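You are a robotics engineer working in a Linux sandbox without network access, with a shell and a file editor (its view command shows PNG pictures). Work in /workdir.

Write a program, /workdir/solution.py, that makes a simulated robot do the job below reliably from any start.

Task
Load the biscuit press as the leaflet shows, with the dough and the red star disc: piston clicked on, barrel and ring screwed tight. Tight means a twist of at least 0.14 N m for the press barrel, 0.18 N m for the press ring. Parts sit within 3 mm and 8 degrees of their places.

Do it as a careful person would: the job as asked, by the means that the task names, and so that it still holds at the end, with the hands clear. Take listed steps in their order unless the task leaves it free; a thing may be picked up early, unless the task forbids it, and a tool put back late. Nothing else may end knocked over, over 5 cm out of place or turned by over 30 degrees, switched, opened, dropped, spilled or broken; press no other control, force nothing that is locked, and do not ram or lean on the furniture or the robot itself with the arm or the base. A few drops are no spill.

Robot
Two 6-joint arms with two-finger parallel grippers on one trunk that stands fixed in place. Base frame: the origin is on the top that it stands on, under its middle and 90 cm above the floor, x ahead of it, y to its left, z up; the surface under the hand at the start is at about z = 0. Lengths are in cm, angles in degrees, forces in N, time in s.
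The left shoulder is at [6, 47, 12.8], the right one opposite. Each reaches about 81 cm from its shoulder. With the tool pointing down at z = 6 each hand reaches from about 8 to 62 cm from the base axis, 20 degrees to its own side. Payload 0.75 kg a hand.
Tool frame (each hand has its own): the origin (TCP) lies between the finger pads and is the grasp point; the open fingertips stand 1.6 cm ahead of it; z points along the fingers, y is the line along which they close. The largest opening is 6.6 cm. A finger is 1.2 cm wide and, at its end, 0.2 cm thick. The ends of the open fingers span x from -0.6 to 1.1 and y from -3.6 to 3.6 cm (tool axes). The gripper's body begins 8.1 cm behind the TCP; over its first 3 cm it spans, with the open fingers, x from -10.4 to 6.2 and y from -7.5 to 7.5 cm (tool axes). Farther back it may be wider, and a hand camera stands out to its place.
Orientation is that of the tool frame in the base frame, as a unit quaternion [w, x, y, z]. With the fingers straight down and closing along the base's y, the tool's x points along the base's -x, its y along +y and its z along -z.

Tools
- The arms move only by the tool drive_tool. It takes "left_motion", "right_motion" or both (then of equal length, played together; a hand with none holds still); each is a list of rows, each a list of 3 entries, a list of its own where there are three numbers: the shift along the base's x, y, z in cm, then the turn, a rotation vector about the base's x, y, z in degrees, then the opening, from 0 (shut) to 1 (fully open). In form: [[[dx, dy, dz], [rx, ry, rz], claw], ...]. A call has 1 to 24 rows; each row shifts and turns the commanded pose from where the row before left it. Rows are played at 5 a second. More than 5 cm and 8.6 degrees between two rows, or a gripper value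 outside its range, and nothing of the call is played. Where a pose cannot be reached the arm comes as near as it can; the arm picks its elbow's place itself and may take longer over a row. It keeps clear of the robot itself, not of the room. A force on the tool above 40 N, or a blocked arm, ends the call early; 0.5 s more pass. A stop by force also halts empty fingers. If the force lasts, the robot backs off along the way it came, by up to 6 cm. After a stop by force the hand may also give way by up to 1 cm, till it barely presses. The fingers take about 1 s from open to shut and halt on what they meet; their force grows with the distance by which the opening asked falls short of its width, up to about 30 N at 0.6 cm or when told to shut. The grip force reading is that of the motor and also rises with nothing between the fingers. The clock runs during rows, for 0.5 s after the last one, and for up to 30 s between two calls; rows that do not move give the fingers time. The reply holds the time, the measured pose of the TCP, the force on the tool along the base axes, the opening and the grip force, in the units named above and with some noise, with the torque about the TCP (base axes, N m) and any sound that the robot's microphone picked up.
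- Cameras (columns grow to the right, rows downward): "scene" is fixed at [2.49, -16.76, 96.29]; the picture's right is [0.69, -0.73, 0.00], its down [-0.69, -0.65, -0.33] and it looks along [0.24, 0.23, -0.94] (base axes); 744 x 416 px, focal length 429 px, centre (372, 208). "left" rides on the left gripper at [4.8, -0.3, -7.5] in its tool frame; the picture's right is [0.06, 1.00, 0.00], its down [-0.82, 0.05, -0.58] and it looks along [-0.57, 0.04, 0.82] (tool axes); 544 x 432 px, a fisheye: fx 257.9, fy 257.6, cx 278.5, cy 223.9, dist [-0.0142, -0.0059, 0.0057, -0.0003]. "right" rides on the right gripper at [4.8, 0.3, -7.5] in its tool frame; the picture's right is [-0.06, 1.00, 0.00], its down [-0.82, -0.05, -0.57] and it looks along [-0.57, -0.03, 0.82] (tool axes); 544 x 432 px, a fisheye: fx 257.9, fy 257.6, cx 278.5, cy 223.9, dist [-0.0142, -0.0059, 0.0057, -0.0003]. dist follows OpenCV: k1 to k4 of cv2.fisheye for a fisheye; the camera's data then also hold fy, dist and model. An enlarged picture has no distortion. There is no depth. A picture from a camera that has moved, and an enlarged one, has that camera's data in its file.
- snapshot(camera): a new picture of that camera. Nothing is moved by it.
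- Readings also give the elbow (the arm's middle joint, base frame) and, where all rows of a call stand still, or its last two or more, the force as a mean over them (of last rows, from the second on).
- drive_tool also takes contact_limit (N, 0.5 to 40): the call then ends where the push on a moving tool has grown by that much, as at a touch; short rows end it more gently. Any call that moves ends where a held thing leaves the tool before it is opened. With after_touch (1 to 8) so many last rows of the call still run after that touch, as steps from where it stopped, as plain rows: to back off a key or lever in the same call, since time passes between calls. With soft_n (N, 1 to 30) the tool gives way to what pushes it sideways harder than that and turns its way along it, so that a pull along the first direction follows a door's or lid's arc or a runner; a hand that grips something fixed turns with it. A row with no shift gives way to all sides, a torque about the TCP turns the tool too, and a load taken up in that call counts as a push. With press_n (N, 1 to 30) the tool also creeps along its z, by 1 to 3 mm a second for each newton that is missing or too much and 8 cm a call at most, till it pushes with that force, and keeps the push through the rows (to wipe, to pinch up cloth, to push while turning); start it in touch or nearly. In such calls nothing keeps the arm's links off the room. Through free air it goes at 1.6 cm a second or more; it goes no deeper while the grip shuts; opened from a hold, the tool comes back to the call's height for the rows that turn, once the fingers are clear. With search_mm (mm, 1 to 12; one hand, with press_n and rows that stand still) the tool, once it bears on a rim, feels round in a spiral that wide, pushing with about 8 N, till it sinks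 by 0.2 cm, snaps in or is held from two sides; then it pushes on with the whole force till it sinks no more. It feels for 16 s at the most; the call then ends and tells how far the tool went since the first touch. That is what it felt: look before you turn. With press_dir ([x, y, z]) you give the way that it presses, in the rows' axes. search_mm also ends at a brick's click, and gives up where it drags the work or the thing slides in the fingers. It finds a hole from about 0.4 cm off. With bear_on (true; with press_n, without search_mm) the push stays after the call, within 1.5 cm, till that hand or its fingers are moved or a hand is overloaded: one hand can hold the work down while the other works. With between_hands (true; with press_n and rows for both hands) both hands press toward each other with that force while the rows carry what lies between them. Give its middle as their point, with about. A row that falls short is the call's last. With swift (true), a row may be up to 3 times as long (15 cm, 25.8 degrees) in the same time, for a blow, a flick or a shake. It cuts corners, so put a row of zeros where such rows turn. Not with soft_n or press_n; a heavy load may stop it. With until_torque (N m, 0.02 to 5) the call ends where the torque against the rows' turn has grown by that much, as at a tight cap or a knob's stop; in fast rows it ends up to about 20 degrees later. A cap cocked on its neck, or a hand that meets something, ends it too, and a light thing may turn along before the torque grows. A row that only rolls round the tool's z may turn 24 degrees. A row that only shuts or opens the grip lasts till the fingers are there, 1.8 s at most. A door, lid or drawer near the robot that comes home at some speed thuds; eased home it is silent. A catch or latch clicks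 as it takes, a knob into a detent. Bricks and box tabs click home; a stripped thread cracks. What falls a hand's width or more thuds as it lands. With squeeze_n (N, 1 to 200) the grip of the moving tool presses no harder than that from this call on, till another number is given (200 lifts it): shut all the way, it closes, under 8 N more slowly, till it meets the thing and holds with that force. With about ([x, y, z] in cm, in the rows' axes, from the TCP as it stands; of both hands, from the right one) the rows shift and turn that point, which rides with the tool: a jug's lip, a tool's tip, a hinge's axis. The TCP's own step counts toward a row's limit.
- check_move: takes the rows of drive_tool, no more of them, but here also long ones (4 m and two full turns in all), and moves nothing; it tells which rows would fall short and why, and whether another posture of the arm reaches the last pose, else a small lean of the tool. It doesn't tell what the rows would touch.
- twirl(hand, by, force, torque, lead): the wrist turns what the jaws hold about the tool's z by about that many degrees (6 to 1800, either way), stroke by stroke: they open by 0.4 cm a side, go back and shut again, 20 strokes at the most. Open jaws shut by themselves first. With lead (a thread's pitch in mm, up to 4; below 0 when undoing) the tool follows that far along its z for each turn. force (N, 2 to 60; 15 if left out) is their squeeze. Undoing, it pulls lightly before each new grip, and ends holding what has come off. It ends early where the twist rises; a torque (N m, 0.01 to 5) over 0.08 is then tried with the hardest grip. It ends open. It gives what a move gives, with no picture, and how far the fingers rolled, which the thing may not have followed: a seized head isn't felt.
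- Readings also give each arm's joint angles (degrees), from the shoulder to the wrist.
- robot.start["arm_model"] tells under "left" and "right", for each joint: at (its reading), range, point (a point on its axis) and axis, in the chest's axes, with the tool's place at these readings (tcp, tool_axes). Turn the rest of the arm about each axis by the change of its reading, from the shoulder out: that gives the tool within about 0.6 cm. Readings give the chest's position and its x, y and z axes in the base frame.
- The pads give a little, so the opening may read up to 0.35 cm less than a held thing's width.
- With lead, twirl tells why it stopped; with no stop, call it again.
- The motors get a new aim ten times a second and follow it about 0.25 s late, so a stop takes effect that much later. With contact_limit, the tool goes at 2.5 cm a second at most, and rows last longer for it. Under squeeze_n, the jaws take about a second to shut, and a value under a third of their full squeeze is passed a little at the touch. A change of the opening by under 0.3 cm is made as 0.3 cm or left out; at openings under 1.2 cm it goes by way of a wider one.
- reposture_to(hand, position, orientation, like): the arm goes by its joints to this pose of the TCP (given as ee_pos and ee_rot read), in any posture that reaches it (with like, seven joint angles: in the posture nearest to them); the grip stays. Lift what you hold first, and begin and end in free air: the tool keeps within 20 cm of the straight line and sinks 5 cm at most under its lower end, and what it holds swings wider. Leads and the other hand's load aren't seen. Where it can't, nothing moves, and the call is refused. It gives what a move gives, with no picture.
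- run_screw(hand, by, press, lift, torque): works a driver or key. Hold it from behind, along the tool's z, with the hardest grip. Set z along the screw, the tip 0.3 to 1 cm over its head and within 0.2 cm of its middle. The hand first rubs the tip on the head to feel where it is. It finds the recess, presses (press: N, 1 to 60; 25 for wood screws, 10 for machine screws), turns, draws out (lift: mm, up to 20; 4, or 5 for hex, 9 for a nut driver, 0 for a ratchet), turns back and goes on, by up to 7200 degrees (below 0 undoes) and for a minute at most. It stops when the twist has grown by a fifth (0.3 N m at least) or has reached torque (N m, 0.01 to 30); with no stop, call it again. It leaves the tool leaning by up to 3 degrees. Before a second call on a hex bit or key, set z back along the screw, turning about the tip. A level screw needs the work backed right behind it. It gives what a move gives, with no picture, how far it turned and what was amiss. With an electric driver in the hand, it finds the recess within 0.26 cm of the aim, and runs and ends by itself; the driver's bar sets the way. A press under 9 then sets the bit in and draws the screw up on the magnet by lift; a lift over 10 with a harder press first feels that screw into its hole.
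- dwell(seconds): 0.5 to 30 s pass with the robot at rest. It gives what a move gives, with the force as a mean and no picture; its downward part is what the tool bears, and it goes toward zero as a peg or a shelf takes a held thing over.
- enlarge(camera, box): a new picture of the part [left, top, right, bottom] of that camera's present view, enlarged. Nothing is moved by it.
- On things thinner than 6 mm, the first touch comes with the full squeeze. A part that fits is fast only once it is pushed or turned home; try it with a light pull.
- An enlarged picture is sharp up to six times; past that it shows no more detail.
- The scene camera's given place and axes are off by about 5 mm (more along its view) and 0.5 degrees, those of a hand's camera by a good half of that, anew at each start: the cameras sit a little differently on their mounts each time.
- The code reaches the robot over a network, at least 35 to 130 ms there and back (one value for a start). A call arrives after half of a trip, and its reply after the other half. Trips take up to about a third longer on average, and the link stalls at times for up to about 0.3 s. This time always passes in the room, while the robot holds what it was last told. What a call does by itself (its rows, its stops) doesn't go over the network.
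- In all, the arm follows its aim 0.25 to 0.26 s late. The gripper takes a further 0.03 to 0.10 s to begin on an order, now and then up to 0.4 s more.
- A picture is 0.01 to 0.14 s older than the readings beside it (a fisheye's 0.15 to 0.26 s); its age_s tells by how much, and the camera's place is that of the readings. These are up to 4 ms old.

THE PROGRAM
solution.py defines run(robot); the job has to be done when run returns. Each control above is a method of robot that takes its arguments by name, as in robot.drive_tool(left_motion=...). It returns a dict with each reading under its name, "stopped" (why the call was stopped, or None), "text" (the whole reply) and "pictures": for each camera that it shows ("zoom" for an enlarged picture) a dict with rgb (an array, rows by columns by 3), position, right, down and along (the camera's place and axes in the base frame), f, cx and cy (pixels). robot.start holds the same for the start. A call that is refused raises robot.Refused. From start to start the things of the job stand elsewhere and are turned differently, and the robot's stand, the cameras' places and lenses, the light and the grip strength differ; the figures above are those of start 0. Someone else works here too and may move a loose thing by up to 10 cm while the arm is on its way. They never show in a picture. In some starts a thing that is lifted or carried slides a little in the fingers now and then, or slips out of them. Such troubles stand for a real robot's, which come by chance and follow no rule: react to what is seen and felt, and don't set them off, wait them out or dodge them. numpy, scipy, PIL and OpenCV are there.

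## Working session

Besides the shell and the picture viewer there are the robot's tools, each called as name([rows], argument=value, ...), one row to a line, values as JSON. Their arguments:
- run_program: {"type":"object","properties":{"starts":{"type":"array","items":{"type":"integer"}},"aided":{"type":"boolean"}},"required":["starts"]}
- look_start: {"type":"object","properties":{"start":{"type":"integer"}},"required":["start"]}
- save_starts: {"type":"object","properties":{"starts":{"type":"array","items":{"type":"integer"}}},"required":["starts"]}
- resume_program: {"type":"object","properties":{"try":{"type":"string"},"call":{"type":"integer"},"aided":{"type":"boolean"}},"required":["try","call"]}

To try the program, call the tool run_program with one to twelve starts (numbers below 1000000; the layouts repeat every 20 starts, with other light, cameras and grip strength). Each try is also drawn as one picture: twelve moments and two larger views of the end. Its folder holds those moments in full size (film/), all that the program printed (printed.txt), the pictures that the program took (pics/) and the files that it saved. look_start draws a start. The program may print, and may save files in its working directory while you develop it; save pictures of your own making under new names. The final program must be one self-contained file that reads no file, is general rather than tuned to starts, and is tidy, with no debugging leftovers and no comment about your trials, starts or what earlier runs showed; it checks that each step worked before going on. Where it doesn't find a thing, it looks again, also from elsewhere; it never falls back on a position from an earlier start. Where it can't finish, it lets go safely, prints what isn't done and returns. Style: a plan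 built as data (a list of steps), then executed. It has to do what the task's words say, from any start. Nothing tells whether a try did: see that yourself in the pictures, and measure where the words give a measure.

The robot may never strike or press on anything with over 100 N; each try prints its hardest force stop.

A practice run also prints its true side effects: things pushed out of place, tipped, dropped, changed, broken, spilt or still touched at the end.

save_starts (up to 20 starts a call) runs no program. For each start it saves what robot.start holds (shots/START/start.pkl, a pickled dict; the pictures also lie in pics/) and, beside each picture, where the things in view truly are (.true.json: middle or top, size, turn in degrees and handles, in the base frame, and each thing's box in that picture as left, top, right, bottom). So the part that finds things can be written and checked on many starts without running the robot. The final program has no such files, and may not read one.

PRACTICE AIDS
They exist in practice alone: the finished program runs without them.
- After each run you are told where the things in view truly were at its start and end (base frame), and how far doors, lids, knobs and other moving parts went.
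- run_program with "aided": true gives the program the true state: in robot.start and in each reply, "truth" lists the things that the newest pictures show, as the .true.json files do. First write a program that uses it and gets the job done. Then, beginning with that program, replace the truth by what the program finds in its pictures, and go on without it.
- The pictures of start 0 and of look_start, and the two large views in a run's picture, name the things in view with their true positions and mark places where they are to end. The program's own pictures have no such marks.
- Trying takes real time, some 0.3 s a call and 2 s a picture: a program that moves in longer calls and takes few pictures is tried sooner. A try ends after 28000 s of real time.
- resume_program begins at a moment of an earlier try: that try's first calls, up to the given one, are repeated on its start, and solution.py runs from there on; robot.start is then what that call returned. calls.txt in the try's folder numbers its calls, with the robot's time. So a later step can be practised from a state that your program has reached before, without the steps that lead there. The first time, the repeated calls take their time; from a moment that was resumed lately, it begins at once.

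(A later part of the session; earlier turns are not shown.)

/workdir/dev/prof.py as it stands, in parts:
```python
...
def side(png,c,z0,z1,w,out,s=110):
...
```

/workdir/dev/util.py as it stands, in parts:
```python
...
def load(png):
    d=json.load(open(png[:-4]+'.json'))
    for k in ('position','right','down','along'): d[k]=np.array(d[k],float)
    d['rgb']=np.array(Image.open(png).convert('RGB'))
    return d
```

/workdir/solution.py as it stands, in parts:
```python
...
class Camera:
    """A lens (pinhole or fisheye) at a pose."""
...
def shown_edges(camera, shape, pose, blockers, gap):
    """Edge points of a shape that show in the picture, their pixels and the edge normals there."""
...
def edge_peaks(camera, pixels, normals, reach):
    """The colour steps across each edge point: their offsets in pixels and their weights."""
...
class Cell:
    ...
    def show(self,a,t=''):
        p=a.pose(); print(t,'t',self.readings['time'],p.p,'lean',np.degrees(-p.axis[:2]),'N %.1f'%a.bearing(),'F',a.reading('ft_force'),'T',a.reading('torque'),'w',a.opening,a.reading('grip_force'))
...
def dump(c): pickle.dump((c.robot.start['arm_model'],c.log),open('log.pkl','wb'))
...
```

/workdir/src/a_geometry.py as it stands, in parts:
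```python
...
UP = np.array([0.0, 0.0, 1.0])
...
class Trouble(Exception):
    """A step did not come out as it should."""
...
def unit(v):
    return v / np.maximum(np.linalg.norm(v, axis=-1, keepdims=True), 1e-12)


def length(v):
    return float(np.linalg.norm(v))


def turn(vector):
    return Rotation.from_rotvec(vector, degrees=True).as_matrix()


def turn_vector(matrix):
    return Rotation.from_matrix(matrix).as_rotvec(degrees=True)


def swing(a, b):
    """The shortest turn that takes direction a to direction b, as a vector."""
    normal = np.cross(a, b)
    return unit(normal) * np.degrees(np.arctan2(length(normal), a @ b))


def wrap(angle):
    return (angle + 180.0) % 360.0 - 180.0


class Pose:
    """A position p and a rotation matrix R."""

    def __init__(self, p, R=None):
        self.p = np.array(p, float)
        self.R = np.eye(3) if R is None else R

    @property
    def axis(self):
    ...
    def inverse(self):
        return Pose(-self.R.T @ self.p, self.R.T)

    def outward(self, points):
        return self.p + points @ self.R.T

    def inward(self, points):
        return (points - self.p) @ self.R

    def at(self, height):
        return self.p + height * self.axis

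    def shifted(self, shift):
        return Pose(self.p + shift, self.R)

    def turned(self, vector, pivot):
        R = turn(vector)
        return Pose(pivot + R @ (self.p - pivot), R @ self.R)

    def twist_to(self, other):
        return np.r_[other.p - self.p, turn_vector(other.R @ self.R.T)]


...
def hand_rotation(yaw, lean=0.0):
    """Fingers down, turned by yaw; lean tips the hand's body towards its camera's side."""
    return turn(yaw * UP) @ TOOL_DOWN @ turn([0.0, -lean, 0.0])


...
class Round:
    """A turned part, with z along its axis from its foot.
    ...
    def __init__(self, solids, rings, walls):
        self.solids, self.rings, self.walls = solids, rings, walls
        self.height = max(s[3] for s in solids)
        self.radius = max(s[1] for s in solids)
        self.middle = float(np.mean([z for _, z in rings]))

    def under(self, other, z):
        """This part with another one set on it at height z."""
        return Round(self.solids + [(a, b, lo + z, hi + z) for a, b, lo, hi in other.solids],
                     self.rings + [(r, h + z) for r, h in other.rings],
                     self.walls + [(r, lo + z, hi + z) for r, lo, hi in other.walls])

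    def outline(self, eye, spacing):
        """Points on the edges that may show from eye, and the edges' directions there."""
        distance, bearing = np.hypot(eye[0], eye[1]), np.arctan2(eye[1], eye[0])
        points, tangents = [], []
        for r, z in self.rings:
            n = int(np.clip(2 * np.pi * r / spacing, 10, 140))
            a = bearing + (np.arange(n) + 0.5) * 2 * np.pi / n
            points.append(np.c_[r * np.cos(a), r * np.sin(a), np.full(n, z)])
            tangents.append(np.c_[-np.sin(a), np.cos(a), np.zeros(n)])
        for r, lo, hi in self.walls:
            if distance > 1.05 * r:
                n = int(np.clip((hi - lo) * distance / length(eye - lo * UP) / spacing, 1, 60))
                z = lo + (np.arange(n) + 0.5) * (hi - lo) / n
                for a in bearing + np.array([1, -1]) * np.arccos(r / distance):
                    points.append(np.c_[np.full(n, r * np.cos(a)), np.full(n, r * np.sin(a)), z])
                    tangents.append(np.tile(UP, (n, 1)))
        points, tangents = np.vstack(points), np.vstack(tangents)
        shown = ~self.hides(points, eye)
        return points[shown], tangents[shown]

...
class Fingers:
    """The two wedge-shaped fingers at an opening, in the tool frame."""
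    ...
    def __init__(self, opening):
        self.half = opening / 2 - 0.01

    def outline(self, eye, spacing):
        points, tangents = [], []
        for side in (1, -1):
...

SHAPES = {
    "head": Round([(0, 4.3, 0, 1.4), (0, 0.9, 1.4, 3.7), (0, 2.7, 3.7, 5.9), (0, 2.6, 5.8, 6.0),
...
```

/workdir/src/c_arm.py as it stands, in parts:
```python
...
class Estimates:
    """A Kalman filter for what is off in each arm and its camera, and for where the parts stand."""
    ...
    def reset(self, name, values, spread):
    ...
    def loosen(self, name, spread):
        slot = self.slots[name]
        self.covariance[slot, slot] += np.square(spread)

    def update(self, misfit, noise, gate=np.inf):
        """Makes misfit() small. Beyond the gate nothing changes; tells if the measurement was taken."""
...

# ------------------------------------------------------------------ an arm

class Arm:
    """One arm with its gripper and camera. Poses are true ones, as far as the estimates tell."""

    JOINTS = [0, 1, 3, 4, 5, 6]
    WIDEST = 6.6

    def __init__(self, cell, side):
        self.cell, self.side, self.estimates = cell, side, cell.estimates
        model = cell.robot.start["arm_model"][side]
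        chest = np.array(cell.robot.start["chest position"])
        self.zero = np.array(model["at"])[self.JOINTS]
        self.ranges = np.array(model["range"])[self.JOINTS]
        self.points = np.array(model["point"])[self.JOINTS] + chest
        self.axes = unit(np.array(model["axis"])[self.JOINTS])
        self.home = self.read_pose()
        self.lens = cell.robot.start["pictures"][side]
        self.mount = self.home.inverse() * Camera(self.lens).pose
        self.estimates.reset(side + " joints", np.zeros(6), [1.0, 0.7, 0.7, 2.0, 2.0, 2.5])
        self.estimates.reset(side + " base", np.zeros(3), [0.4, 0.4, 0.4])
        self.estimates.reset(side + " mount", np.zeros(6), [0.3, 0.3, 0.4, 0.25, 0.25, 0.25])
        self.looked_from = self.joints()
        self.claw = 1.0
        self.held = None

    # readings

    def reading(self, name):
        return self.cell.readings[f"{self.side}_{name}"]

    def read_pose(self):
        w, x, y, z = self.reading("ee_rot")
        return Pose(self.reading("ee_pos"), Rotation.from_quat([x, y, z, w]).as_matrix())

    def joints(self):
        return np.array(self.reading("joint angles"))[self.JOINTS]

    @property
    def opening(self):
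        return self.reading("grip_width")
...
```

View /tmp/m.png

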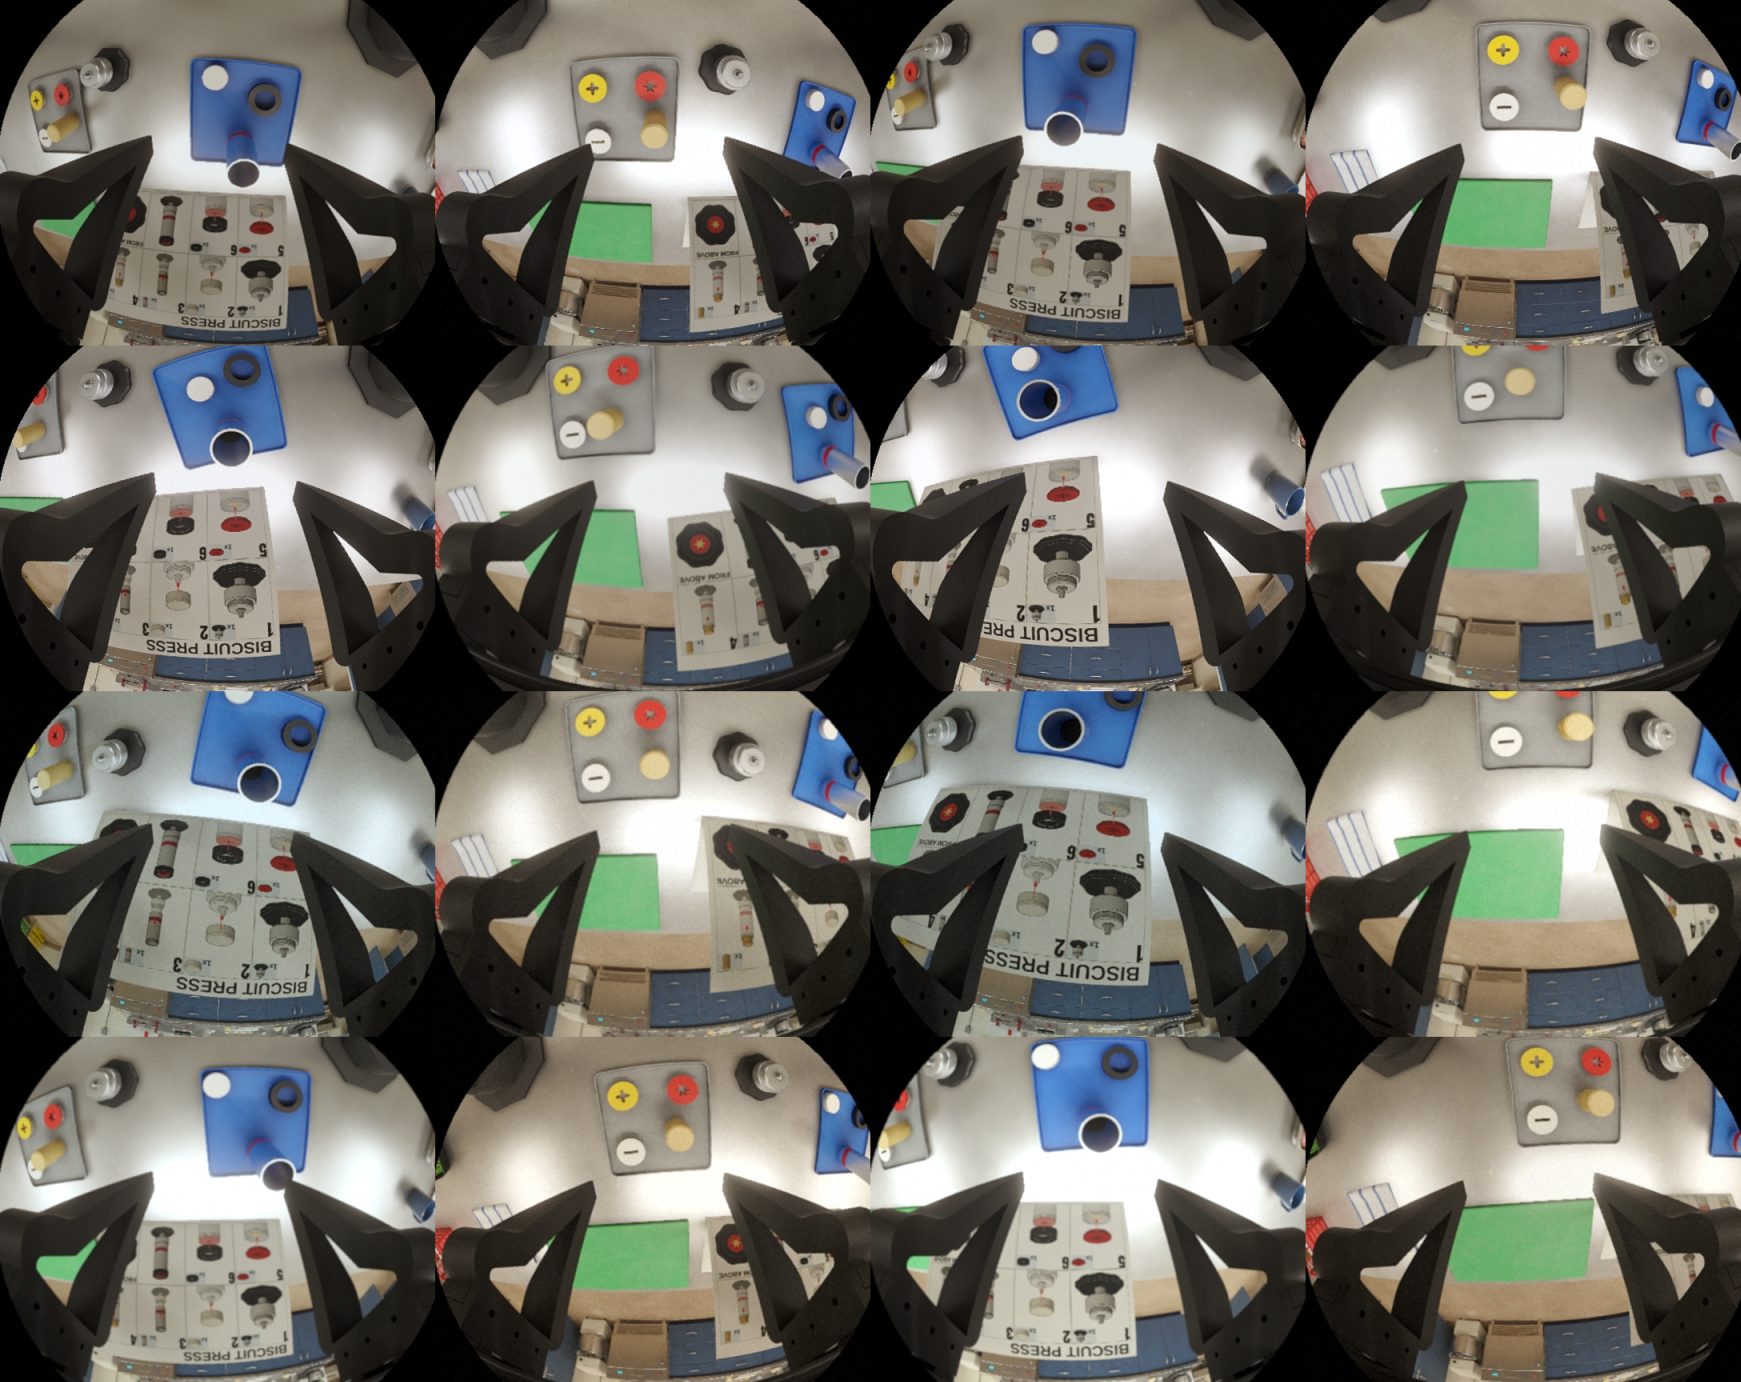

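```bash
cd /workdir && python3 - <<'EOF'
import pickle,numpy as np
np.set_printoptions(precision=2,suppress=True,linewidth=200)
s=pickle.load(open('shots/3/start.pkl','rb'))
for side in('left','right'):
    m=s['arm_model'][side]
    for k in m: print(side,k,np.array(m[k]).tolist())
print([k for k in s]); print(s['text'][:1500])
EOF
grep -h "STOP\|TEXT" runs/01*/printed.txt | sort | uniq -c | sort -rn | head -30; grep -h "turn\|bear" runs/015_start3/printed.txt | cut -c1-200 | tail -50
```

```text
left at [39.17, 1.62, 0.0, 79.63, -0.1, 99.47, 38.96]
left range [[-175.0, 175.0], [-104.0, 70.0], [0.0, 0.0], [2.0, 178.0], [-175.0, 175.0], [-105.0, 126.0], [-175.0, 175.0]]
left point [[6.0, 47.0, -4.8], [6.0, 47.0, 0.0], [6.0, 47.0, 0.0], [11.27, 42.7, 29.82], [26.6, 30.22, 32.86], [34.26, 23.98, 34.38], [34.17, 24.07, 23.91]]
left axis [[0.0, 0.0, -1.0], [0.6316, 0.7753, 0.0], [0.0, 0.0, 0.0], [0.6316, 0.7753, 0.0], [-0.7663, 0.6242, -0.152], [0.6314, 0.7755, 0.0016], [0.0087, -0.0092, 0.9999]]
left slides [False, False, False, False, False, False, False]
left tcp [34.1, 24.16, 14.41]
left tool_axes [[-1.0, 0.0026, 0.008], [0.0026, 1.0, 0.0092], [-0.0079, 0.0092, -0.9999]]
right at [61.27, 25.52, 0.0, 43.88, 0.04, 111.56, 61.0]
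right range [[-175.0, 175.0], [-104.0, 70.0], [0.0, 0.0], [2.0, 178.0], [-175.0, 175.0], [-105.0, 126.0], [-175.0, 175.0]]
right point [[6.0, -47.0, -4.8], [6.0, -47.0, 0.0], [6.0, -47.0, 0.0], [14.8, -30.96, 24.51], [23.79, -14.54, 31.55], [28.29, -6.33, 35.07], [28.2, -6.48, 24.6]]
right axis [[0.0, 0.0, 1.0], [-0.8769, 0.4807, 0.0], [0.0, 0.0, 0.0], [-0.8769, 0.4807, 0.0], [0.45, 0.8208, 0.3519], [-0.877, 0.4805, 0.0007], [-0.0086, -0.0143, -0.9999]]
right slides [False, False, False, False, False, False, False]
right tcp [28.13, -6.62, 15.1]
right tool_axes [[-1.0, -0.004, 0.0079], [-0.0042, 0.9999, -0.0142], [-0.0078, -0.0143, -0.9999]]
['stopped', 'text', 'time', 'left_ee_pos', 'left_ee_rot', 'left_ft_force', 'left_torque', 'left_grip_width', 'left_grip_force', 'left_joint angles', 'left_elbow', 'right_ee_pos', 'right_ee_rot', 'right_ft_force', 'right_torque', 'right_grip_width', 'right_grip_force', 'right_joint angles', 'right_elbow', 'chest position', 'chest axes', 'pictures', 'arm_model']
time: 0.0
left_ee_pos: [34.1, 24.17, 27.22]
left_ee_rot: [-0.004, 0.001, 1.0, 0.004]
left_ft_force: [-0.7, 0.7, 0.6]
left_torque: [-0.04, -0.04, 0.02]
left_grip_width: 6.59
left_grip_force: 0.1
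left_joint angles: [39.2, 1.6, 0.0, 79.6, -0.1, 99.5, 39.0]
left_elbow: [11.29, 42.71, 42.6]
right_ee_pos: [28.12, -6.59, 27.91]
right_ee_rot: [-0.003, -0.003, 1.0, -0.007]
right_ft_force: [-0.2, -0.5, -1.0]
right_torque: [0.0, 0.01, -0.01]
right_grip_width: 6.59
right_grip_force: 0.0
right_joint angles: [61.3, 25.5, 0.0, 43.9, 0.0, 111.6, 61.0]
right_elbow: [14.8, -30.9, 37.3]
chest position: [-0.0, 0.0, 12.8]
chest axes: [[1.0, 0.0004, 0.0], [-0.0004, 1.0, 0.0], [0.0, 0.0, 1.0]]
     27    TEXT ['stops so far: 1, the hardest at 40 N']
      2    TEXT ['heard: snap']
      2    TEXT ['fingers rolled: 0.0', 'strokes: 0']
      2    STOP twirl the jaws are shut, and hold nothing
      1    TEXT ['stops so far: 1, the hardest at 40 N', 'stopped in row 3 (left hand): the force on the tool passed its limit at 40 N (the readings are from after the stop); the commanded pose is now the measured one']
      1    TEXT ['heard: snap', 'stops so far: 1, the hardest at 40 N']
      1    TEXT ['fingers rolled: 230.0', 'strokes: 2']
      1    STOP twirl the force on the tool changed by as much as was asked; the commanded pose is now the measured one
      1    STOP drive_tool stopped in row 3 (left hand): the torque grew by the amount asked; the commanded pose is now the measured one
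      1    STOP drive_tool stopped in row 3 (left hand): the force on the tool passed its limit at 40 N (the readings are from after the stop); the commanded pose is now the measured one
      1    STOP drive_tool stopped in row 1 (left hand): the force on the tool passed its limit at 40 N (the readings are from after the stop); the commanded pose is now the measured one
 turn -153.4 t 389.6 [17.61  1.15 19.21] lean [-0.24  1.72] N 6.5 F [1.0, -11.9, 13.1] T [0.46, 0.36, 0.07] w 5.62 26.6
 turn 168.4 t 391.1 [17.64  1.14 19.16] lean [-0.2   1.45] N 8.4 F [-3.9, 8.7, 3.3] T [-0.3, 0.24, 0.02] w 5.62 25.9
 turn 130.6 t 392.7 [17.76  1.07 19.08] lean [-0.11  1.05] N 5.7 F [-4.7, 9.1, 0.3] T [-0.7, 0.32, 0.03] w 5.62 25.7
 turn 37.2 t 418.9 [18.3   1.34 19.46] lean [1.28 1.04] N -5.2 F [3.1, -14.2, 2.9] T [0.51, 0.0, 0.05] w 5.68 25.4
 turn -0.4 t 420.5 [18.27  1.34 19.41] lean [1.08 1.18] N 0.3 F [1.5, -2.7, 2.0] T [-0.01, -0.05, 0.09] w 5.68 26.6
 turn -38.5 t 422.1 [18.24  1.22 19.33] lean [0.57 1.63] N 2.7 F [3.1, -14.5, 11.0] T [0.63, 0.03, 0.07] w 5.7 25.7
 turn -76.4 t 423.6 [18.09  1.21 19.3 ] lean [0.49 1.63] N 2.3 F [3.6, -16.1, 11.5] T [0.18, 0.47, 0.05] w 5.7 25.6
 turn -115.1 t 425.3 [18.    1.21 19.19] lean [-0.04  1.42] N 2.9 F [0.8, -8.2, 7.4] T [0.05, 0.41, 0.05] w 5.68 26.0
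 turn -153.4 t 427.1 [17.98  1.25 19.1 ] lean [-0.1   1.65] N 7.4 F [0.2, -7.2, 11.4] T [0.2, 0.31, 0.1] w 5.7 26.1
 turn 168.6 t 428.6 [17.99  1.32 19.05] lean [-0.33  1.35] N 5.9 F [-0.4, -6.7, 9.5] T [0.0, 0.27, 0.07] w 5.7 25.7
 turn 130.3 t 430.2 [18.14  1.38 19.  ] lean [-0.32  1.17] N 8.3 F [-4.6, 6.9, 4.1] T [-0.56, 0.24, 0.06] w 5.68 26.1
 turn 37.3 t 456.2 [18.55  1.73 19.09] lean [1.31 1.3 ] N -4.3 F [4.9, -18.2, 6.1] T [0.58, -0.12, 0.09] w 5.6 25.6
 turn -0.5 t 457.7 [18.56  1.83 19.12] lean [1.19 1.07] N 1.4 F [-0.7, 3.3, -0.5] T [0.1, -0.11, 0.03] w 5.6 26.0
 turn -38.8 t 459.4 [18.69  1.72 19.09] lean [0.78 1.21] N 3.6 F [-1.5, 4.0, 1.3] T [0.68, 0.13, 0.1] w 5.6 26.1
 turn -76.8 t 461.0 [18.58  1.35 19.02] lean [0.78 1.27] N 5.5 F [-2.7, 3.3, 3.4] T [0.43, 0.04, 0.05] w 5.6 25.6
 turn -115.0 t 462.6 [18.29  1.27 18.92] lean [0.76 1.67] N 6.0 F [1.6, -13.7, 13.6] T [0.68, 0.51, 0.09] w 5.6 25.8
 turn -153.4 t 464.1 [18.33  1.51 18.88] lean [0.41 1.43] N 6.9 F [1.0, -13.0, 14.0] T [0.71, 0.62, 0.03] w 5.6 26.0
 turn 168.2 t 465.8 [18.63  1.6  18.85] lean [0.01 1.34] N 5.7 F [-5.7, 7.9, 0.7] T [-0.3, 0.2, 0.05] w 5.6 26.1
 turn 130.1 t 467.4 [19.07  1.74 18.78] lean [0.02 1.16] N 6.0 F [-5.2, 11.6, -0.8] T [-0.58, 0.17, -0.04] w 5.6 26.0
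 turn 68.8 t 495.4 [19.17  1.75 18.94] lean [-0.24  0.2 ] N 0.2 F [-1.7, 5.5, -2.9] T [-0.44, 0.06, -0.11] w 5.68 26.3
 bear t 496.3 [19.17  1.75 18.94] lean [-0.24  0.2 ] N 2.5 F [0.0, -0.1, 2.6] T [-0.14, -0.02, -0.05] w 5.68 26.0
 bear t 497.0 [19.17  1.76 18.93] lean [-0.17  0.52] N 2.1 F [2.9, -11.0, 8.3] T [0.31, -0.07, -0.04] w 5.68 26.6
 turn 66.5 t 497.8 [19.25  1.83 18.91] lean [0.14 0.49] N 11.3 F [-1.0, 2.2, 10.0] T [-0.36, -0.31, 0.24] w 5.68 26.3
 turn 63.0 t 498.6 [19.26  1.88 18.87] lean [-0.    0.31] N 5.5 F [-0.4, 0.2, 5.3] T [-0.26, -0.03, 0.17] w 5.68 26.5
 turn 59.1 t 499.4 [19.27  1.93 18.86] lean [-0.   0.1] N 9.0 F [-3.3, 7.4, 4.6] T [-0.44, -0.06, 0.27] w 5.68 26.3
 turn 55.2 t 500.1 [19.27  1.91 18.85] lean [-0.23  0.04] N 9.0 F [-2.2, 2.8, 7.2] T [0.04, 0.33, 0.21] w 5.68 26.0
 turn 51.4 t 500.9 [19.27  1.84 18.83] lean [-0.09  0.04] N 12.4 F [-3.0, 11.7, 5.8] T [-0.23, -0.11, 0.23] w 5.68 26.5
 turn 47.0 t 501.7 [19.29  1.8  18.86] lean [-0.11  0.1 ] N 9.9 F [-2.2, 10.1, 4.3] T [-0.28, -0.14, 0.23] w 5.68 25.5
 turn 43.3 t 502.4 [19.27  1.77 18.84] lean [0.08 0.23] N 7.1 F [-1.7, 8.1, 2.6] T [-0.34, -0.18, 0.22] w 5.68 25.7
 turn 39.4 t 503.2 [19.22  1.78 18.81] lean [0.04 0.02] N 9.1 F [1.4, 0.7, 8.9] T [-0.2, 0.12, 0.21] w 5.68 26.4
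 bear t 504.0 [19.22  1.79 18.79] lean [-0.03  0.24] N 13.1 F [4.0, -9.3, 18.6] T [0.36, 0.33, 0.26] w 5.68 25.8
 bear t 504.8 [19.22  1.79 18.78] lean [-0.11  0.46] N 13.0 F [3.7, -9.9, 18.7] T [0.36, 0.35, 0.23] w 5.68 25.8
 turn 36.2 t 505.5 [19.16  1.78 18.71] lean [-0.33  0.42] N 14.9 F [2.3, -9.0, 20.0] T [0.28, 0.27, 0.34] w 5.68 26.0
 turn 31.8 t 506.2 [19.12  1.77 18.65] lean [-0.17  0.3 ] N 14.2 F [0.7, -1.7, 15.2] T [-0.28, -0.05, 0.29] w 5.68 25.7
 turn 27.7 t 507.0 [19.02  1.84 18.56] lean [0.1  0.19] N 13.3 F [2.6, -9.7, 18.7] T [0.26, 0.08, 0.35] w 5.68 25.7
 turn 22.8 t 507.8 [19.03  1.86 18.39] lean [-0.19 -0.16] N 16.2 F [0.9, -5.2, 19.0] T [0.2, 0.29, 0.24] w 5.62 24.0
 turn 19.5 t 508.6 [19.09  1.89 18.34] lean [-0.21 -0.11] N 16.1 F [0.6, -7.3, 19.9] T [0.21, 0.16, 0.35] w 5.62 24.1
 turn 15.5 t 509.3 [19.2   1.87 18.28] lean [-0.14  0.08] N 16.7 F [-0.8, -2.4, 17.8] T [0.22, 0.04, 0.28] w 5.6 23.9
 turn 11.5 t 510.1 [19.28  1.87 18.25] lean [-0.02 -0.09] N 14.8 F [-3.0, 9.4, 9.5] T [-0.47, -0.1, 0.32] w 5.6 23.4
 turn 7.7 t 510.8 [19.38  1.85 18.22] lean [-0.18  0.19] N 14.2 F [1.3, -8.7, 18.8] T [0.41, 0.23, 0.35] w 5.6 23.7
 bear t 511.6 [19.38  1.85 18.19] lean [-0.3   0.41] N 17.2 F [-1.4, 7.4, 13.2] T [-0.39, -0.08, 0.23] w 5.6 23.8
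 bear t 512.4 [19.39  1.86 18.18] lean [-0.07  0.43] N 19.2 F [-0.7, 3.8, 17.2] T [-0.25, -0.13, 0.23] w 5.6 23.5
 turn 4.8 t 513.1 [19.35  1.82 17.94] lean [ 0.06 -0.11] N 18.5 F [-1.1, 6.6, 15.0] T [-0.34, 0.06, 0.32] w 5.62 24.4
 turn 0.4 t 513.9 [19.25  1.81 17.79] lean [ 0.15 -0.06] N 17.5 F [4.2, -8.8, 22.5] T [0.29, 0.21, 0.34] w 5.62 23.9
 turn -5.0 t 515.1 [18.92  1.82 16.78] lean [-0.37 -0.56] N 12.3 F [2.5, -6.0, 15.5] T [0.26, 0.03, 0.22] w 5.3 24.6
 turn -8.6 t 516.2 [18.94  1.79 16.6 ] lean [-0.03 -0.08] N 16.7 F [2.2, -6.5, 20.1] T [0.31, 0.18, 0.31] w 5.28 24.0
 turn -12.9 t 517.0 [19.07  1.72 16.29] lean [0.09 0.2 ] N 11.9 F [1.4, -8.3, 16.0] T [0.31, 0.22, 0.25] w 5.28 24.0
 turn -17.3 t 518.2 [19.05  1.87 15.72] lean [-0.11 -0.19] N 12.0 F [1.1, -6.7, 15.2] T [0.31, 0.07, 0.24] w 5.05 23.2
 turn -21.9 t 519.0 [19.09  1.81 15.36] lean [-0.13 -0.01] N 12.6 F [1.0, -4.3, 14.7] T [0.15, 0.12, 0.06] w 4.94 20.7
 turn -24.9 t 519.7 [19.24  1.81 15.32] lean [-0.25  0.05] N 16.1 F [0.3, -7.1, 19.3] T [0.3, 0.06, 0.26] w 4.92 25.3
```

```bash
cd /workdir && mkdir -p old && cp src/*.py old/ && python3 - <<'EOF'
import re
s=open('src/a_geometry.py').read()
s=s.replace('''    return Rotation.from_rotvec(vector, degrees=True).as_matrix()''','''    return cv2.Rodrigues(np.radians(vector))[0]''')
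s=s.replace('''def wrap(angle):
    return (angle + 180.0) % 360.0 - 180.0
''','''def wrap(angle):
    return (angle + 180.0) % 360.0 - 180.0


def heading(v):
    return float(np.degrees(np.arctan2(v[1], v[0])))


def circle(radius, z, count):
    a = np.arange(count) * 2 * np.pi / count
    return np.c_[radius * np.cos(a), radius * np.sin(a), np.full(count, z)]
''')
s=s.replace('''    def turned(self, vector, pivot):''','''    def raised(self, height):
        return Pose(self.p + height * UP, self.R)

    def turned(self, vector, pivot):''')
s=s.replace('''        self.middle = float(np.mean([z for _, z in rings]))
''','''        self.middle = float(np.mean([z for _, z in rings]))
        self.corners = np.vstack([circle(r, z, 12) for r, z in rings])
''')
s=s.replace('''    def outline(self, eye, spacing):
        """Points on the edges''','''    def top(self, depth):
        """The same part, with only the edges down to that depth."""
        z = self.height - depth
        return Round(self.solids, [(r, h) for r, h in self.rings if h > z],
                     [(r, max(lo, z), hi) for r, lo, hi in self.walls if hi > z])

    def distance(self, points):
        """How near the points (in the part's frame) come to it."""
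        r, z = np.hypot(points[:, 0], points[:, 1]), points[:, 2]
        return min(np.maximum(r - outer, np.maximum(lo - z, z - hi)).min() for _, outer, lo, hi in self.solids)

    def outline(self, eye, spacing):
        """Points on the edges''')
s=s.replace('''        self.half = opening / 2 - 0.01
''','''        self.half = opening / 2 - 0.01
        self.corners = np.array([[x, side * (self.half + y), z] for side in (1, -1)
                                 for x, y, z in ((self.NEAR, 0, self.TIP), (1.4, 1.2, -1.4), (-1.2, 0.3, -1.4))])
''')
s=s.replace('''SHAPES = {''','''def hand_points():
    """Points that fill the open hand, in the tool frame."""
    boxes = [(-2.5, 2.5, 7.5, -9.3, -6.5), (2.5, 6.3, 1.5, -9.3, -6.3), (-11, -3, 2.5, -13, -8.1), (-4, 4, 4, -22, -9)]
    boxes += [(-0.6 - 0.36 * d, 1.1 + 0.2 * d, 3.5 + 0.46 * d, 1.6 - d, 1.6 - d) for d in range(8)]
    spans = [[np.linspace(a, b, int((b - a) / 1.6 + 1.99)) for a, b in ((x0, x1), (-y, y), (z0, z1))]
             for x0, x1, y, z0, z1 in boxes]
    return np.vstack([np.stack(np.meshgrid(*span), -1).reshape(-1, 3) for span in spans])


HAND = hand_points()
MAST = Round([(0, 5.0, 0, 4), (0, 2.5, 0, 90)], [(2.5, 90)], [])
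SHAPES = {''')
open('src/a_geometry.py','w').write(s)

s=open('src/c_arm.py').read()
head=s[:s.index('# ------------------------------------------------------------------ an arm')]
arm='''# ------------------------------------------------------------------ an arm

class Arm:
    """One arm with its gripper and camera. Poses are true ones, as far as the estimates tell."""

    JOINTS = [0, 1, 3, 4, 5, 6]
    WIDEST = 6.6
    REACH = 59.0  # from the shoulder to the wrist
    TOUCH = 8.0   # a bearing that the joints' friction alone does not give

    def __init__(self, cell, side):
        self.cell, self.side, self.estimates = cell, side, cell.estimates
        model = cell.robot.start["arm_model"][side]
        chest = np.array(cell.robot.start["chest position"])
        self.zero = np.array(model["at"])[self.JOINTS]
        self.ranges = np.array(model["range"])[self.JOINTS]
        self.points = np.array(model["point"])[self.JOINTS] + chest
        self.axes = unit(np.array(model["axis"])[self.JOINTS])
        self.home = self.read_pose()
        self.shoulder, self.wrist = self.points[1], self.home.inward(self.points[4])
        self.sense = np.sign(self.axes[5] @ self.home.axis)
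        self.lens = cell.robot.start["pictures"][side]
        self.mount = self.home.inverse() * Camera(self.lens).pose
        self.estimates.reset(side + " joints", np.zeros(6), [1.0, 0.7, 0.7, 2.0, 2.0, 2.5])
        self.estimates.reset(side + " base", np.zeros(3), [0.4, 0.4, 0.4])
        self.estimates.reset(side + " mount", np.zeros(6), [0.3, 0.3, 0.4, 0.25, 0.25, 0.25])
        self.looked_from = self.joints()
        self.claw = 1.0
        self.held, self.grasp = None, None

    # readings

    def reading(self, name):
        return self.cell.readings[f"{self.side}_{name}"]

    def read_pose(self):
        w, x, y, z = self.reading("ee_rot")
        return Pose(self.reading("ee_pos"), Rotation.from_quat([x, y, z, w]).as_matrix())

    def joints(self):
        return np.array(self.reading("joint angles"))[self.JOINTS]

    def opening(self):
        return self.reading("grip_width")

    def roll(self):
        """The last joint's angle; it grows clockwise as seen from behind the hand."""
        return self.sense * self.joints()[5]

    def bearing(self):
        """How hard the tool bears down. The shoulder's torque tells that with the least friction in it."""
        points, axes, tool = self.chain(self.joints())
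        torque = np.cross(axes[1], points[4] - points[1]) @ self.reading("ft_force")
        return float(torque / (np.cross(axes[1], tool.p - points[1]) @ UP))

    def twist(self):
        """How hard the tool twists clockwise, with the last joint's friction in it."""
        return float(-self.read_pose().axis @ self.reading("torque"))

    # kinematics

    def chain(self, joints):
        """The joints' points and axes, and the tool's pose, at these readings."""
        link, points, axes = Pose(np.zeros(3)), [], []
        for point, axis, angle in zip(self.points, self.axes, joints - self.zero):
            points.append(link.outward(point))
            axes.append(link.R @ axis)
            link = link.turned(axes[-1] * angle, points[-1])
        return np.array(points), np.array(axes), link * self.home

    def stretch(self, pose):
        return length(pose.outward(self.wrist) - self.shoulder)

    def facing(self, point):
        """The yaw at which the hand's camera faces the shoulder from this point."""
        return heading(point - self.shoulder)

    def posture(self, goal):
        """The joint angles for a pose, or None where it is out of easy reach."""
        if self.stretch(goal) > self.REACH:
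            return None
        joints = self.zero.copy()
        for _ in range(20):
            points, axes, tool = self.chain(joints)
            error = np.r_[goal.p - tool.p, swing(tool.axis, goal.axis)]
            if length(error) < 0.2:
                joints[5] = wrap(joints[5] + self.sense * turn_vector(tool.R.T @ goal.R)[2])
                room = np.minimum(joints - self.ranges[:, 0], self.ranges[:, 1] - joints)
                return joints if room.min() > 3 and joints[4] > 20 else None
            rates = np.c_[np.radians(np.cross(axes, tool.p - points)), axes - np.outer(axes @ tool.axis, tool.axis)]
            step = np.linalg.lstsq(rates[:5].T, error, rcond=None)[0]
            joints[:5] += step * min(1.0, 20 / np.abs(step).max())
        return None

    def corrected(self, read, chain):
        for point, axis, error in list(zip(chain[0], chain[1], self.estimates[self.side + " joints"]))[::-1]:
            read = read.turned(axis * error, point)
        return read.shifted(self.estimates[self.side + " base"])

    def pose(self):
        return self.corrected(self.read_pose(), self.chain(self.joints()))

    def true_mount(self):
        error = self.estimates[self.side + " mount"]
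        return Pose(self.mount.p + error[:3], turn(error[3:]) @ self.mount.R)

    # looking

    def photograph(self, points=None, margin=0.0):
        """A picture, enlarged round the points if given, and a function for the tool's pose in it."""
        if points is None:
            picture = self.cell.robot.snapshot(camera=self.side)["pictures"][self.side]
        else:
            lens = Camera(self.lens, self.pose() * self.true_mount())
            pixels = np.clip(lens.pixels(points), 0, lens.size)
            half = np.ptp(pixels, axis=0).max() / 2 + margin * lens.f[0] / length(points.mean(0) - lens.pose.p)
            half = np.clip(half, 46, 150)
            middle = np.clip((pixels.min(0) + pixels.max(0)) / 2, half, lens.size - half)
            box = [float(v) for v in np.r_[middle - half, middle + half]]
            picture = self.cell.robot.enlarge(camera=self.side, box=box)["pictures"]["zoom"]
        camera = Camera(picture)
        read, chain = camera.pose * self.mount.inverse(), self.chain(self.joints())
        travel = np.abs(self.joints() - self.looked_from)
        self.estimates.loosen(self.side + " joints", 0.01 + 0.003 * np.minimum(travel, 40))
        self.looked_from = self.joints()
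        camera.pose = self.corrected(read, chain) * self.true_mount()
        return camera, lambda: self.corrected(read, chain)

    def calibrate_mount(self):
        """Finds how the camera sits on the hand from where the open fingers show; tells if that worked."""
        fingers = Fingers(self.opening())
        camera, tool = self.photograph(self.pose().outward(fingers.corners), 0.2)
        fit = find_shape(camera, fingers, tool(), 0.8, [0.4, 0.4, 0.5, 0.25, 0.25, 0.25])
        seen = camera.pose.inverse() * fit.pose
        tips = np.array([[0.3, y, Fingers.TIP] for y in (-3.3, 3.3)])
        return fit.match > 0.7 and self.estimates.update(
            lambda: ((self.true_mount() * seen).outward(tips) - tips).ravel(), 0.025 ** 2 * np.eye(6), gate=6)

    # moving

    def play(self, twists, **options):
        """Shifts and turns the tool, a row for each twist. Tells whether a torque limit stopped it."""
        askew = turn(swing(self.pose().axis, self.read_pose().axis))
        rows = [[twist[:3].tolist(), (askew @ twist[3:]).tolist(), self.claw] for twist in twists]
        for first in range(0, len(rows), 24):
            stopped = self.cell.drive(**{self.side + "_motion": rows[first:first + 24]}, **options)
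            if stopped and "until_torque" in options and "torque" in stopped:
                return True
            if stopped:
                raise Trouble(stopped)
        return False

    def path(self, start, goal, roll, speed=2.5):
        """Eased poses from start to goal, and the last joint's angle at the end, which stays in its range."""
        tip = swing(start.axis, goal.axis)
        spin = turn_vector((turn(tip) @ start.R).T @ goal.R)[2]
        final = roll + spin + wrap(self.facing(goal.p) - self.facing(start.p))
        spin += wrap(final) - final
        shift = goal.p - start.p
        count = int(np.ceil(max(length(shift) / speed, (length(tip) + abs(spin)) / 5.2, 1e-6)))
        share = np.linspace(0, 1, count + 1)
        share = share * share * (3 - 2 * share)
        return [Pose(start.p + s * shift, turn(s * tip) @ start.R @ turn(s * spin * UP)) for s in share], wrap(final)

    def move(self, *goals, speed=2.5):
        """Goes through poses in straight lines, to within a few millimetres."""
        poses, roll = [self.pose()], self.roll()
        for goal in goals:
            more, roll = self.path(poses[-1], goal, roll, speed)
            poses += more[1:]
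        self.play([a.twist_to(b) for a, b in zip(poses, poses[1:])] + [np.zeros(6)])

    def step(self, goal, pace=2.0, **options):
        twist = self.pose().twist_to(goal)
        count = int(np.ceil(max(length(twist[:3]) / 0.4, length(twist[3:]) / pace, 1)))
        return self.play([twist / count] * count, **options)

    def descend(self, goal, point=UP, within=0.1, stride=3.0):
        """Comes straight down to a pose in steps, each of which mends what is off to the side.

        The joints' friction then acts one way only. point: the place on the tool that has to be true.
        Ends at a touch. Tells how much higher than the goal the tool is.
        """
        tries = 5
        for _ in range(60):
            pose = self.pose()
            off = pose.outward(point) - goal.outward(point)
            true = length(off[:2]) < within and length(swing(pose.axis, goal.axis)) < 12 * within
            tries -= off[2] < 0.1
            if (off[2] < 0.1 and true) or tries < 0 or self.bearing() > self.TOUCH:
                break
            down = np.clip(off[2], 0, np.clip(off[2] / 2, 0.3, stride))
            self.step(goal.raised(max(off[2], -0.3) - down))
        return off[2]

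    def rise(self, height):
        """Goes straight up in steps, each of which mends what is off to the side."""
        goal = self.pose().raised(height)
        for _ in range(30):
            rest = goal.p[2] - self.pose().p[2]
            if rest < 0.15:
                break
            self.step(goal.raised(-max(rest - 0.5, 0)))

    def bear(self, spot, force, angle=0.0, **options):
        """One step with the hand upright over a spot: nearer to bearing with a force, and round by an angle."""
        pose = self.pose()
        z = pose.p[2] + np.clip((self.bearing() - force) / 16, -0.3, 0.4) - PITCH * angle / 360
        rotation = hand_rotation(heading(-pose.R[:, 0]) - angle)
        return self.step(Pose([spot[0], spot[1], z], rotation), pace=8.2, **options)

    def ease_off(self):
        """Takes the push off what the tool bears on."""
        pose = self.pose()
        for _ in range(12):
            if self.bearing() < 1:
                break
            self.step(pose.raised(self.pose().p[2] - pose.p[2] + min(0.4, 0.1 + self.bearing() / 20)))

    def set_opening(self, opening, squeeze=200):
        self.claw = float(np.clip(opening / self.WIDEST, 0, 1))
        self.play([np.zeros(6)] * 3, squeeze_n=squeeze)


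'''
open('src/c_arm.py','w').write(head+arm)
EOF
cat > src/e_job.py <<'EOF'
# ----------------------------------------------------------------- the job

# grip: the fingertips' height over the part's foot; width: the opening when it is held; squeeze: the grip's force.
# Heights of its foot on the press: rest where it is let go, seat where it ends. twist: what counts as tight.
Part = namedtuple("Part", "grip width squeeze rest seat twist")
PARTS = {
    "head": Part(4.3, 5.3, 200, 0.0, 0.0, None),
    "piston": Part(0.9, 4.05, 200, 7.7, 7.5, None),
    "barrel": Part(10.2, 4.9, 200, 6.75, 6.0, 0.14),
    "dough": Part(6.6, 3.5, 4.5, 11.9, 9.3, None),
    "disc": Part(0.55, 4.8, 200, 17.4, 17.4, None),
    "ring": Part(0.9, 5.65, 200, 17.7, 16.9, 0.18),
}
PITCH = 0.3
LEANS = (0, 10, 18, 25, 31, 37, 43)
GOOD_MATCH = 0.45

Transfer = namedtuple("Transfer", "cost arm yaw lean")


def gripping(place, height, yaw, lean=0.0):
    """The tool's pose for holding a part, with the fingertips' lowest corner at that height on it."""
    slope = np.sin(np.radians(lean))
    pad = np.array([0.9 * slope, 0.0, Fingers.TIP])
    rotation = hand_rotation(yaw, lean)
    tool = Pose(place.p + (height + (Fingers.NEAR - pad[0]) * slope) * UP - rotation @ pad, rotation)
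    return tool.turned(swing(UP, place.axis), place.p)


def carrying(grasp, foot, rotation):
    """The tool's pose, about so turned, that stands the held part upright with its foot at a point."""
    tool = Pose(np.zeros(3), rotation)
    part = tool * grasp
    return tool.turned(swing(part.axis, UP), part.p).shifted(foot - part.p)


def peering(tool):
    """A pose near this one from which the camera sees past the held part to where it goes."""
    return tool * Pose([-2.5, 0.0, -3.5])


class Cell:
    """The robot, what it knows of the things on the table, and the steps of the job."""

    def __init__(self, robot):
        self.robot, self.readings, self.estimates = robot, robot.start, Estimates()
        self.arms = [Arm(self, "left"), Arm(self, "right")]
        self.places = {}  # the poses of the loose parts; the head's is that of the whole press
        self.fitted = {}  # the heights of the parts on the press
        self.free_twist = {}
        self.snapped = False

    def drive(self, **orders):
        try:
            self.readings = self.robot.drive_tool(**orders)
        except self.robot.Refused as reason:
            raise Trouble(str(reason))
        self.snapped |= "snap" in self.readings["text"]
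        return self.readings["stopped"]

    # what stands where

    def shape(self, name):
        shape = SHAPES[name]
        for part, z in self.fitted.items() if name == "head" else ():
            shape = shape.under(SHAPES[part], z)
        return shape

    def on_press(self, z):
        return self.places["head"].at(z)

    def things(self, but=None):
        return [(self.shape(name), place) for name, place in self.places.items() if name != but]

    def clearance(self, arm, tools, but=None):
        """How near the hand and what it holds come to the things, at these poses."""
        body = HAND if arm.held is None else np.vstack([HAND, arm.grasp.outward(self.shape(arm.held).corners)])
        points = np.vstack([tool.outward(body) for tool in tools])
        things = self.things(but) + [(MAST, Pose(np.zeros(3)))]
        return min(shape.distance(place.inward(points)) for shape, place in things)

    # looking

    def blockers(self, arm, tool, but=None):
        held = [(self.shape(arm.held), tool * arm.grasp)] if arm.held not in (None, but) else []
        return [(Fingers(arm.opening()), tool)] + held + self.things(but)

    def measure(self, arm, name, shape, guess, reach, tilt):
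        """Fits a shape to an enlarged picture of the place where it is thought to be."""
        camera, tool = arm.photograph(guess.outward(shape.corners), reach + 0.5)
        spread = [reach, reach, max(0.3, reach / 2), tilt, tilt, 1]
        fit = find_shape(camera, shape, guess, reach, spread, self.blockers(arm, tool(), but=name))
        return fit, camera, tool

    def sight(self, arm, name, reach):
        """Looks closely at a thing, and learns from it both its place and what is off in the arm."""
        shape = self.shape(name)
        fit, camera, tool = self.measure(arm, name, shape, self.places[name], reach, 3)
        if fit.match < GOOD_MATCH:
            del self.places[name]
            raise Trouble(f"the {name} is not where it was")
        seen = camera.pose.inverse() * fit.pose

        def misfit():
            pose = tool() * arm.true_mount() * seen
            return np.r_[pose.at(shape.middle) - self.estimates[name] - shape.middle * UP, swing(UP, pose.axis)[:2]]

        noise = fit.covariance[:5, :5] + np.diag([0.015, 0.015, 0.03, 0.15, 0.15]) ** 2
        for _ in range(2):
            if self.estimates.update(misfit, noise, gate=5):
                self.places[name] = Pose(self.estimates[name])
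                return
            self.estimates.loosen(name, [1.0, 1.0, 0.0 if name == "head" else 0.5])
        self.places[name] = fit.pose

    def sight_top(self, arm):
        """The pose of the press as its top shows it; the top is what the next part has to meet."""
        fit, _, _ = self.measure(arm, "head", self.shape("head").top(3.2), self.places["head"], 0.5, 0.5)
        if fit.match < GOOD_MATCH:
            del self.places["head"]
            raise Trouble("the press is not where it was")
        height = self.shape("head").height
        return Pose(fit.pose.at(height) - height * UP)

    def check_grip(self, arm):
        """Makes sure that the part is held, and sees how it sits in the fingers."""
        if abs(arm.opening() - PARTS[arm.held].width) > 0.45:
            raise Trouble(f"the {arm.held} is not held as it should be")
        fit, _, tool = self.measure(arm, arm.held, self.shape(arm.held), arm.pose() * arm.grasp, 0.6, 4)
        if fit.match > GOOD_MATCH:
            arm.grasp = tool().inverse() * fit.pose

    def height_on_press(self, arm, name):
        """How high a part's foot is on the press, as seen from just above. Raises where it is not on it."""
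        guess = Pose(self.on_press(self.fitted.pop(name)))
        shape = SHAPES[name].top(3.2)
        camera, tool = arm.photograph(guess.outward(shape.corners), 1.2)
        fit = find_shape(camera, shape, guess, 0.7, [0.5, 0.5, 0.5, 4, 4, 1], self.blockers(arm, tool()))
        self.fitted[name] = guess.p[2] - self.places["head"].p[2]
        if fit.match < GOOD_MATCH:
            raise Trouble(f"the {name} is not on the press")
        return fit.pose.at(shape.height)[2] - shape.height - self.places["head"].p[2]

    # getting about

    def travel(self, arm, goal):
        """Goes to a pose by a way that clears the things, once the other arm has made room."""
        for other in self.arms:
            if other is not arm:
                self.park(other)
        self.go(arm, goal)

    def go(self, arm, goal):
        start = arm.pose()
        for height in np.arange(min(start.p[2], goal.p[2]), 34.0, 1.5):
            first, second = (pose.raised(max(0.0, height - pose.p[2])) for pose in (start, goal))
            if self.clearance(arm, arm.path(first, second, arm.roll())[0]) > min(2.5, self.clearance(arm, [goal]) - 0.3):
                break
        arm.move(first, second, goal)

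    def park(self, arm):
        spot = np.array([24.0, np.sign(arm.shoulder[1]) * 36.0, 26.0])
        if length(arm.pose().p - spot) > 4:
            self.go(arm, Pose(spot, hand_rotation(arm.facing(spot))))

    def upright_arm(self, z):
        """The arm that best reaches the press with its hand upright and its fingertips at that height, or None."""
        tools = {arm: gripping(Pose(self.on_press(z)), 0, arm.facing(self.on_press(z))) for arm in self.arms}
        able = [arm for arm in self.arms if arm.posture(tools[arm]) is not None]
        return min(able, key=lambda arm: arm.stretch(tools[arm]), default=None)

    def plan_transfer(self, name, foot):
        """Chooses the arm, and the hand's yaw and lean, for taking a part and bringing its foot to a point."""
        place, height, options = self.places[name], PARTS[name].grip, []
        for arm in self.arms:
            for lean in LEANS:
                there = peering(gripping(Pose(foot), height, arm.facing(foot), lean))
                if arm.posture(there) is None:
                    continue
                for aside in range(-150, 151, 15):
                    yaw = arm.facing(place.p) + aside
                    tools = [gripping(place, height, yaw, lean).raised(up) for up in (0, 2, 4, 7)]
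                    strain = sum(max(0.0, arm.stretch(tool) - 55.5) for tool in (there, tools[3]))
                    crowding = max(0.0, 2.5 - self.clearance(arm, tools, but=name))
                    cost = lean / 10 + abs(aside) / 100 + strain + 3 * crowding + arm.stretch(tools[0]) / 5
                    options.append((Transfer(cost, arm, yaw, lean), tools, crowding))
        for transfer, tools, crowding in sorted(options, key=lambda option: option[0].cost):
            if crowding < 2.3 and all(transfer.arm.posture(tool) is not None for tool in tools[::3]):
                return transfer
        raise Trouble(f"no way to take the {name} and bring it to its place")

    # handling

    def take(self, name, transfer):
        arm, part, height = transfer.arm, PARTS[name], self.shape(name).height

        def tool(above):
            return gripping(self.places[name], part.grip, transfer.yaw, transfer.lean).raised(above)

        self.travel(arm, tool(height - part.grip + 6))
        self.sight(arm, name, 1.5)
        arm.descend(tool(height - part.grip + 1), within=0.15)
        self.sight(arm, name, 0.6)
        if arm.descend(tool(0), stride=0.4) > 0.45:
            raise Trouble(f"the fingers met something at the {name}")
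        arm.ease_off()
        arm.set_opening(0, part.squeeze)
        arm.held, arm.grasp = name, arm.pose().inverse() * self.places[name]
        self.origin = self.places.pop(name)
        arm.rise(1.5)
        self.check_grip(arm)

    def let_go(self, arm, clear):
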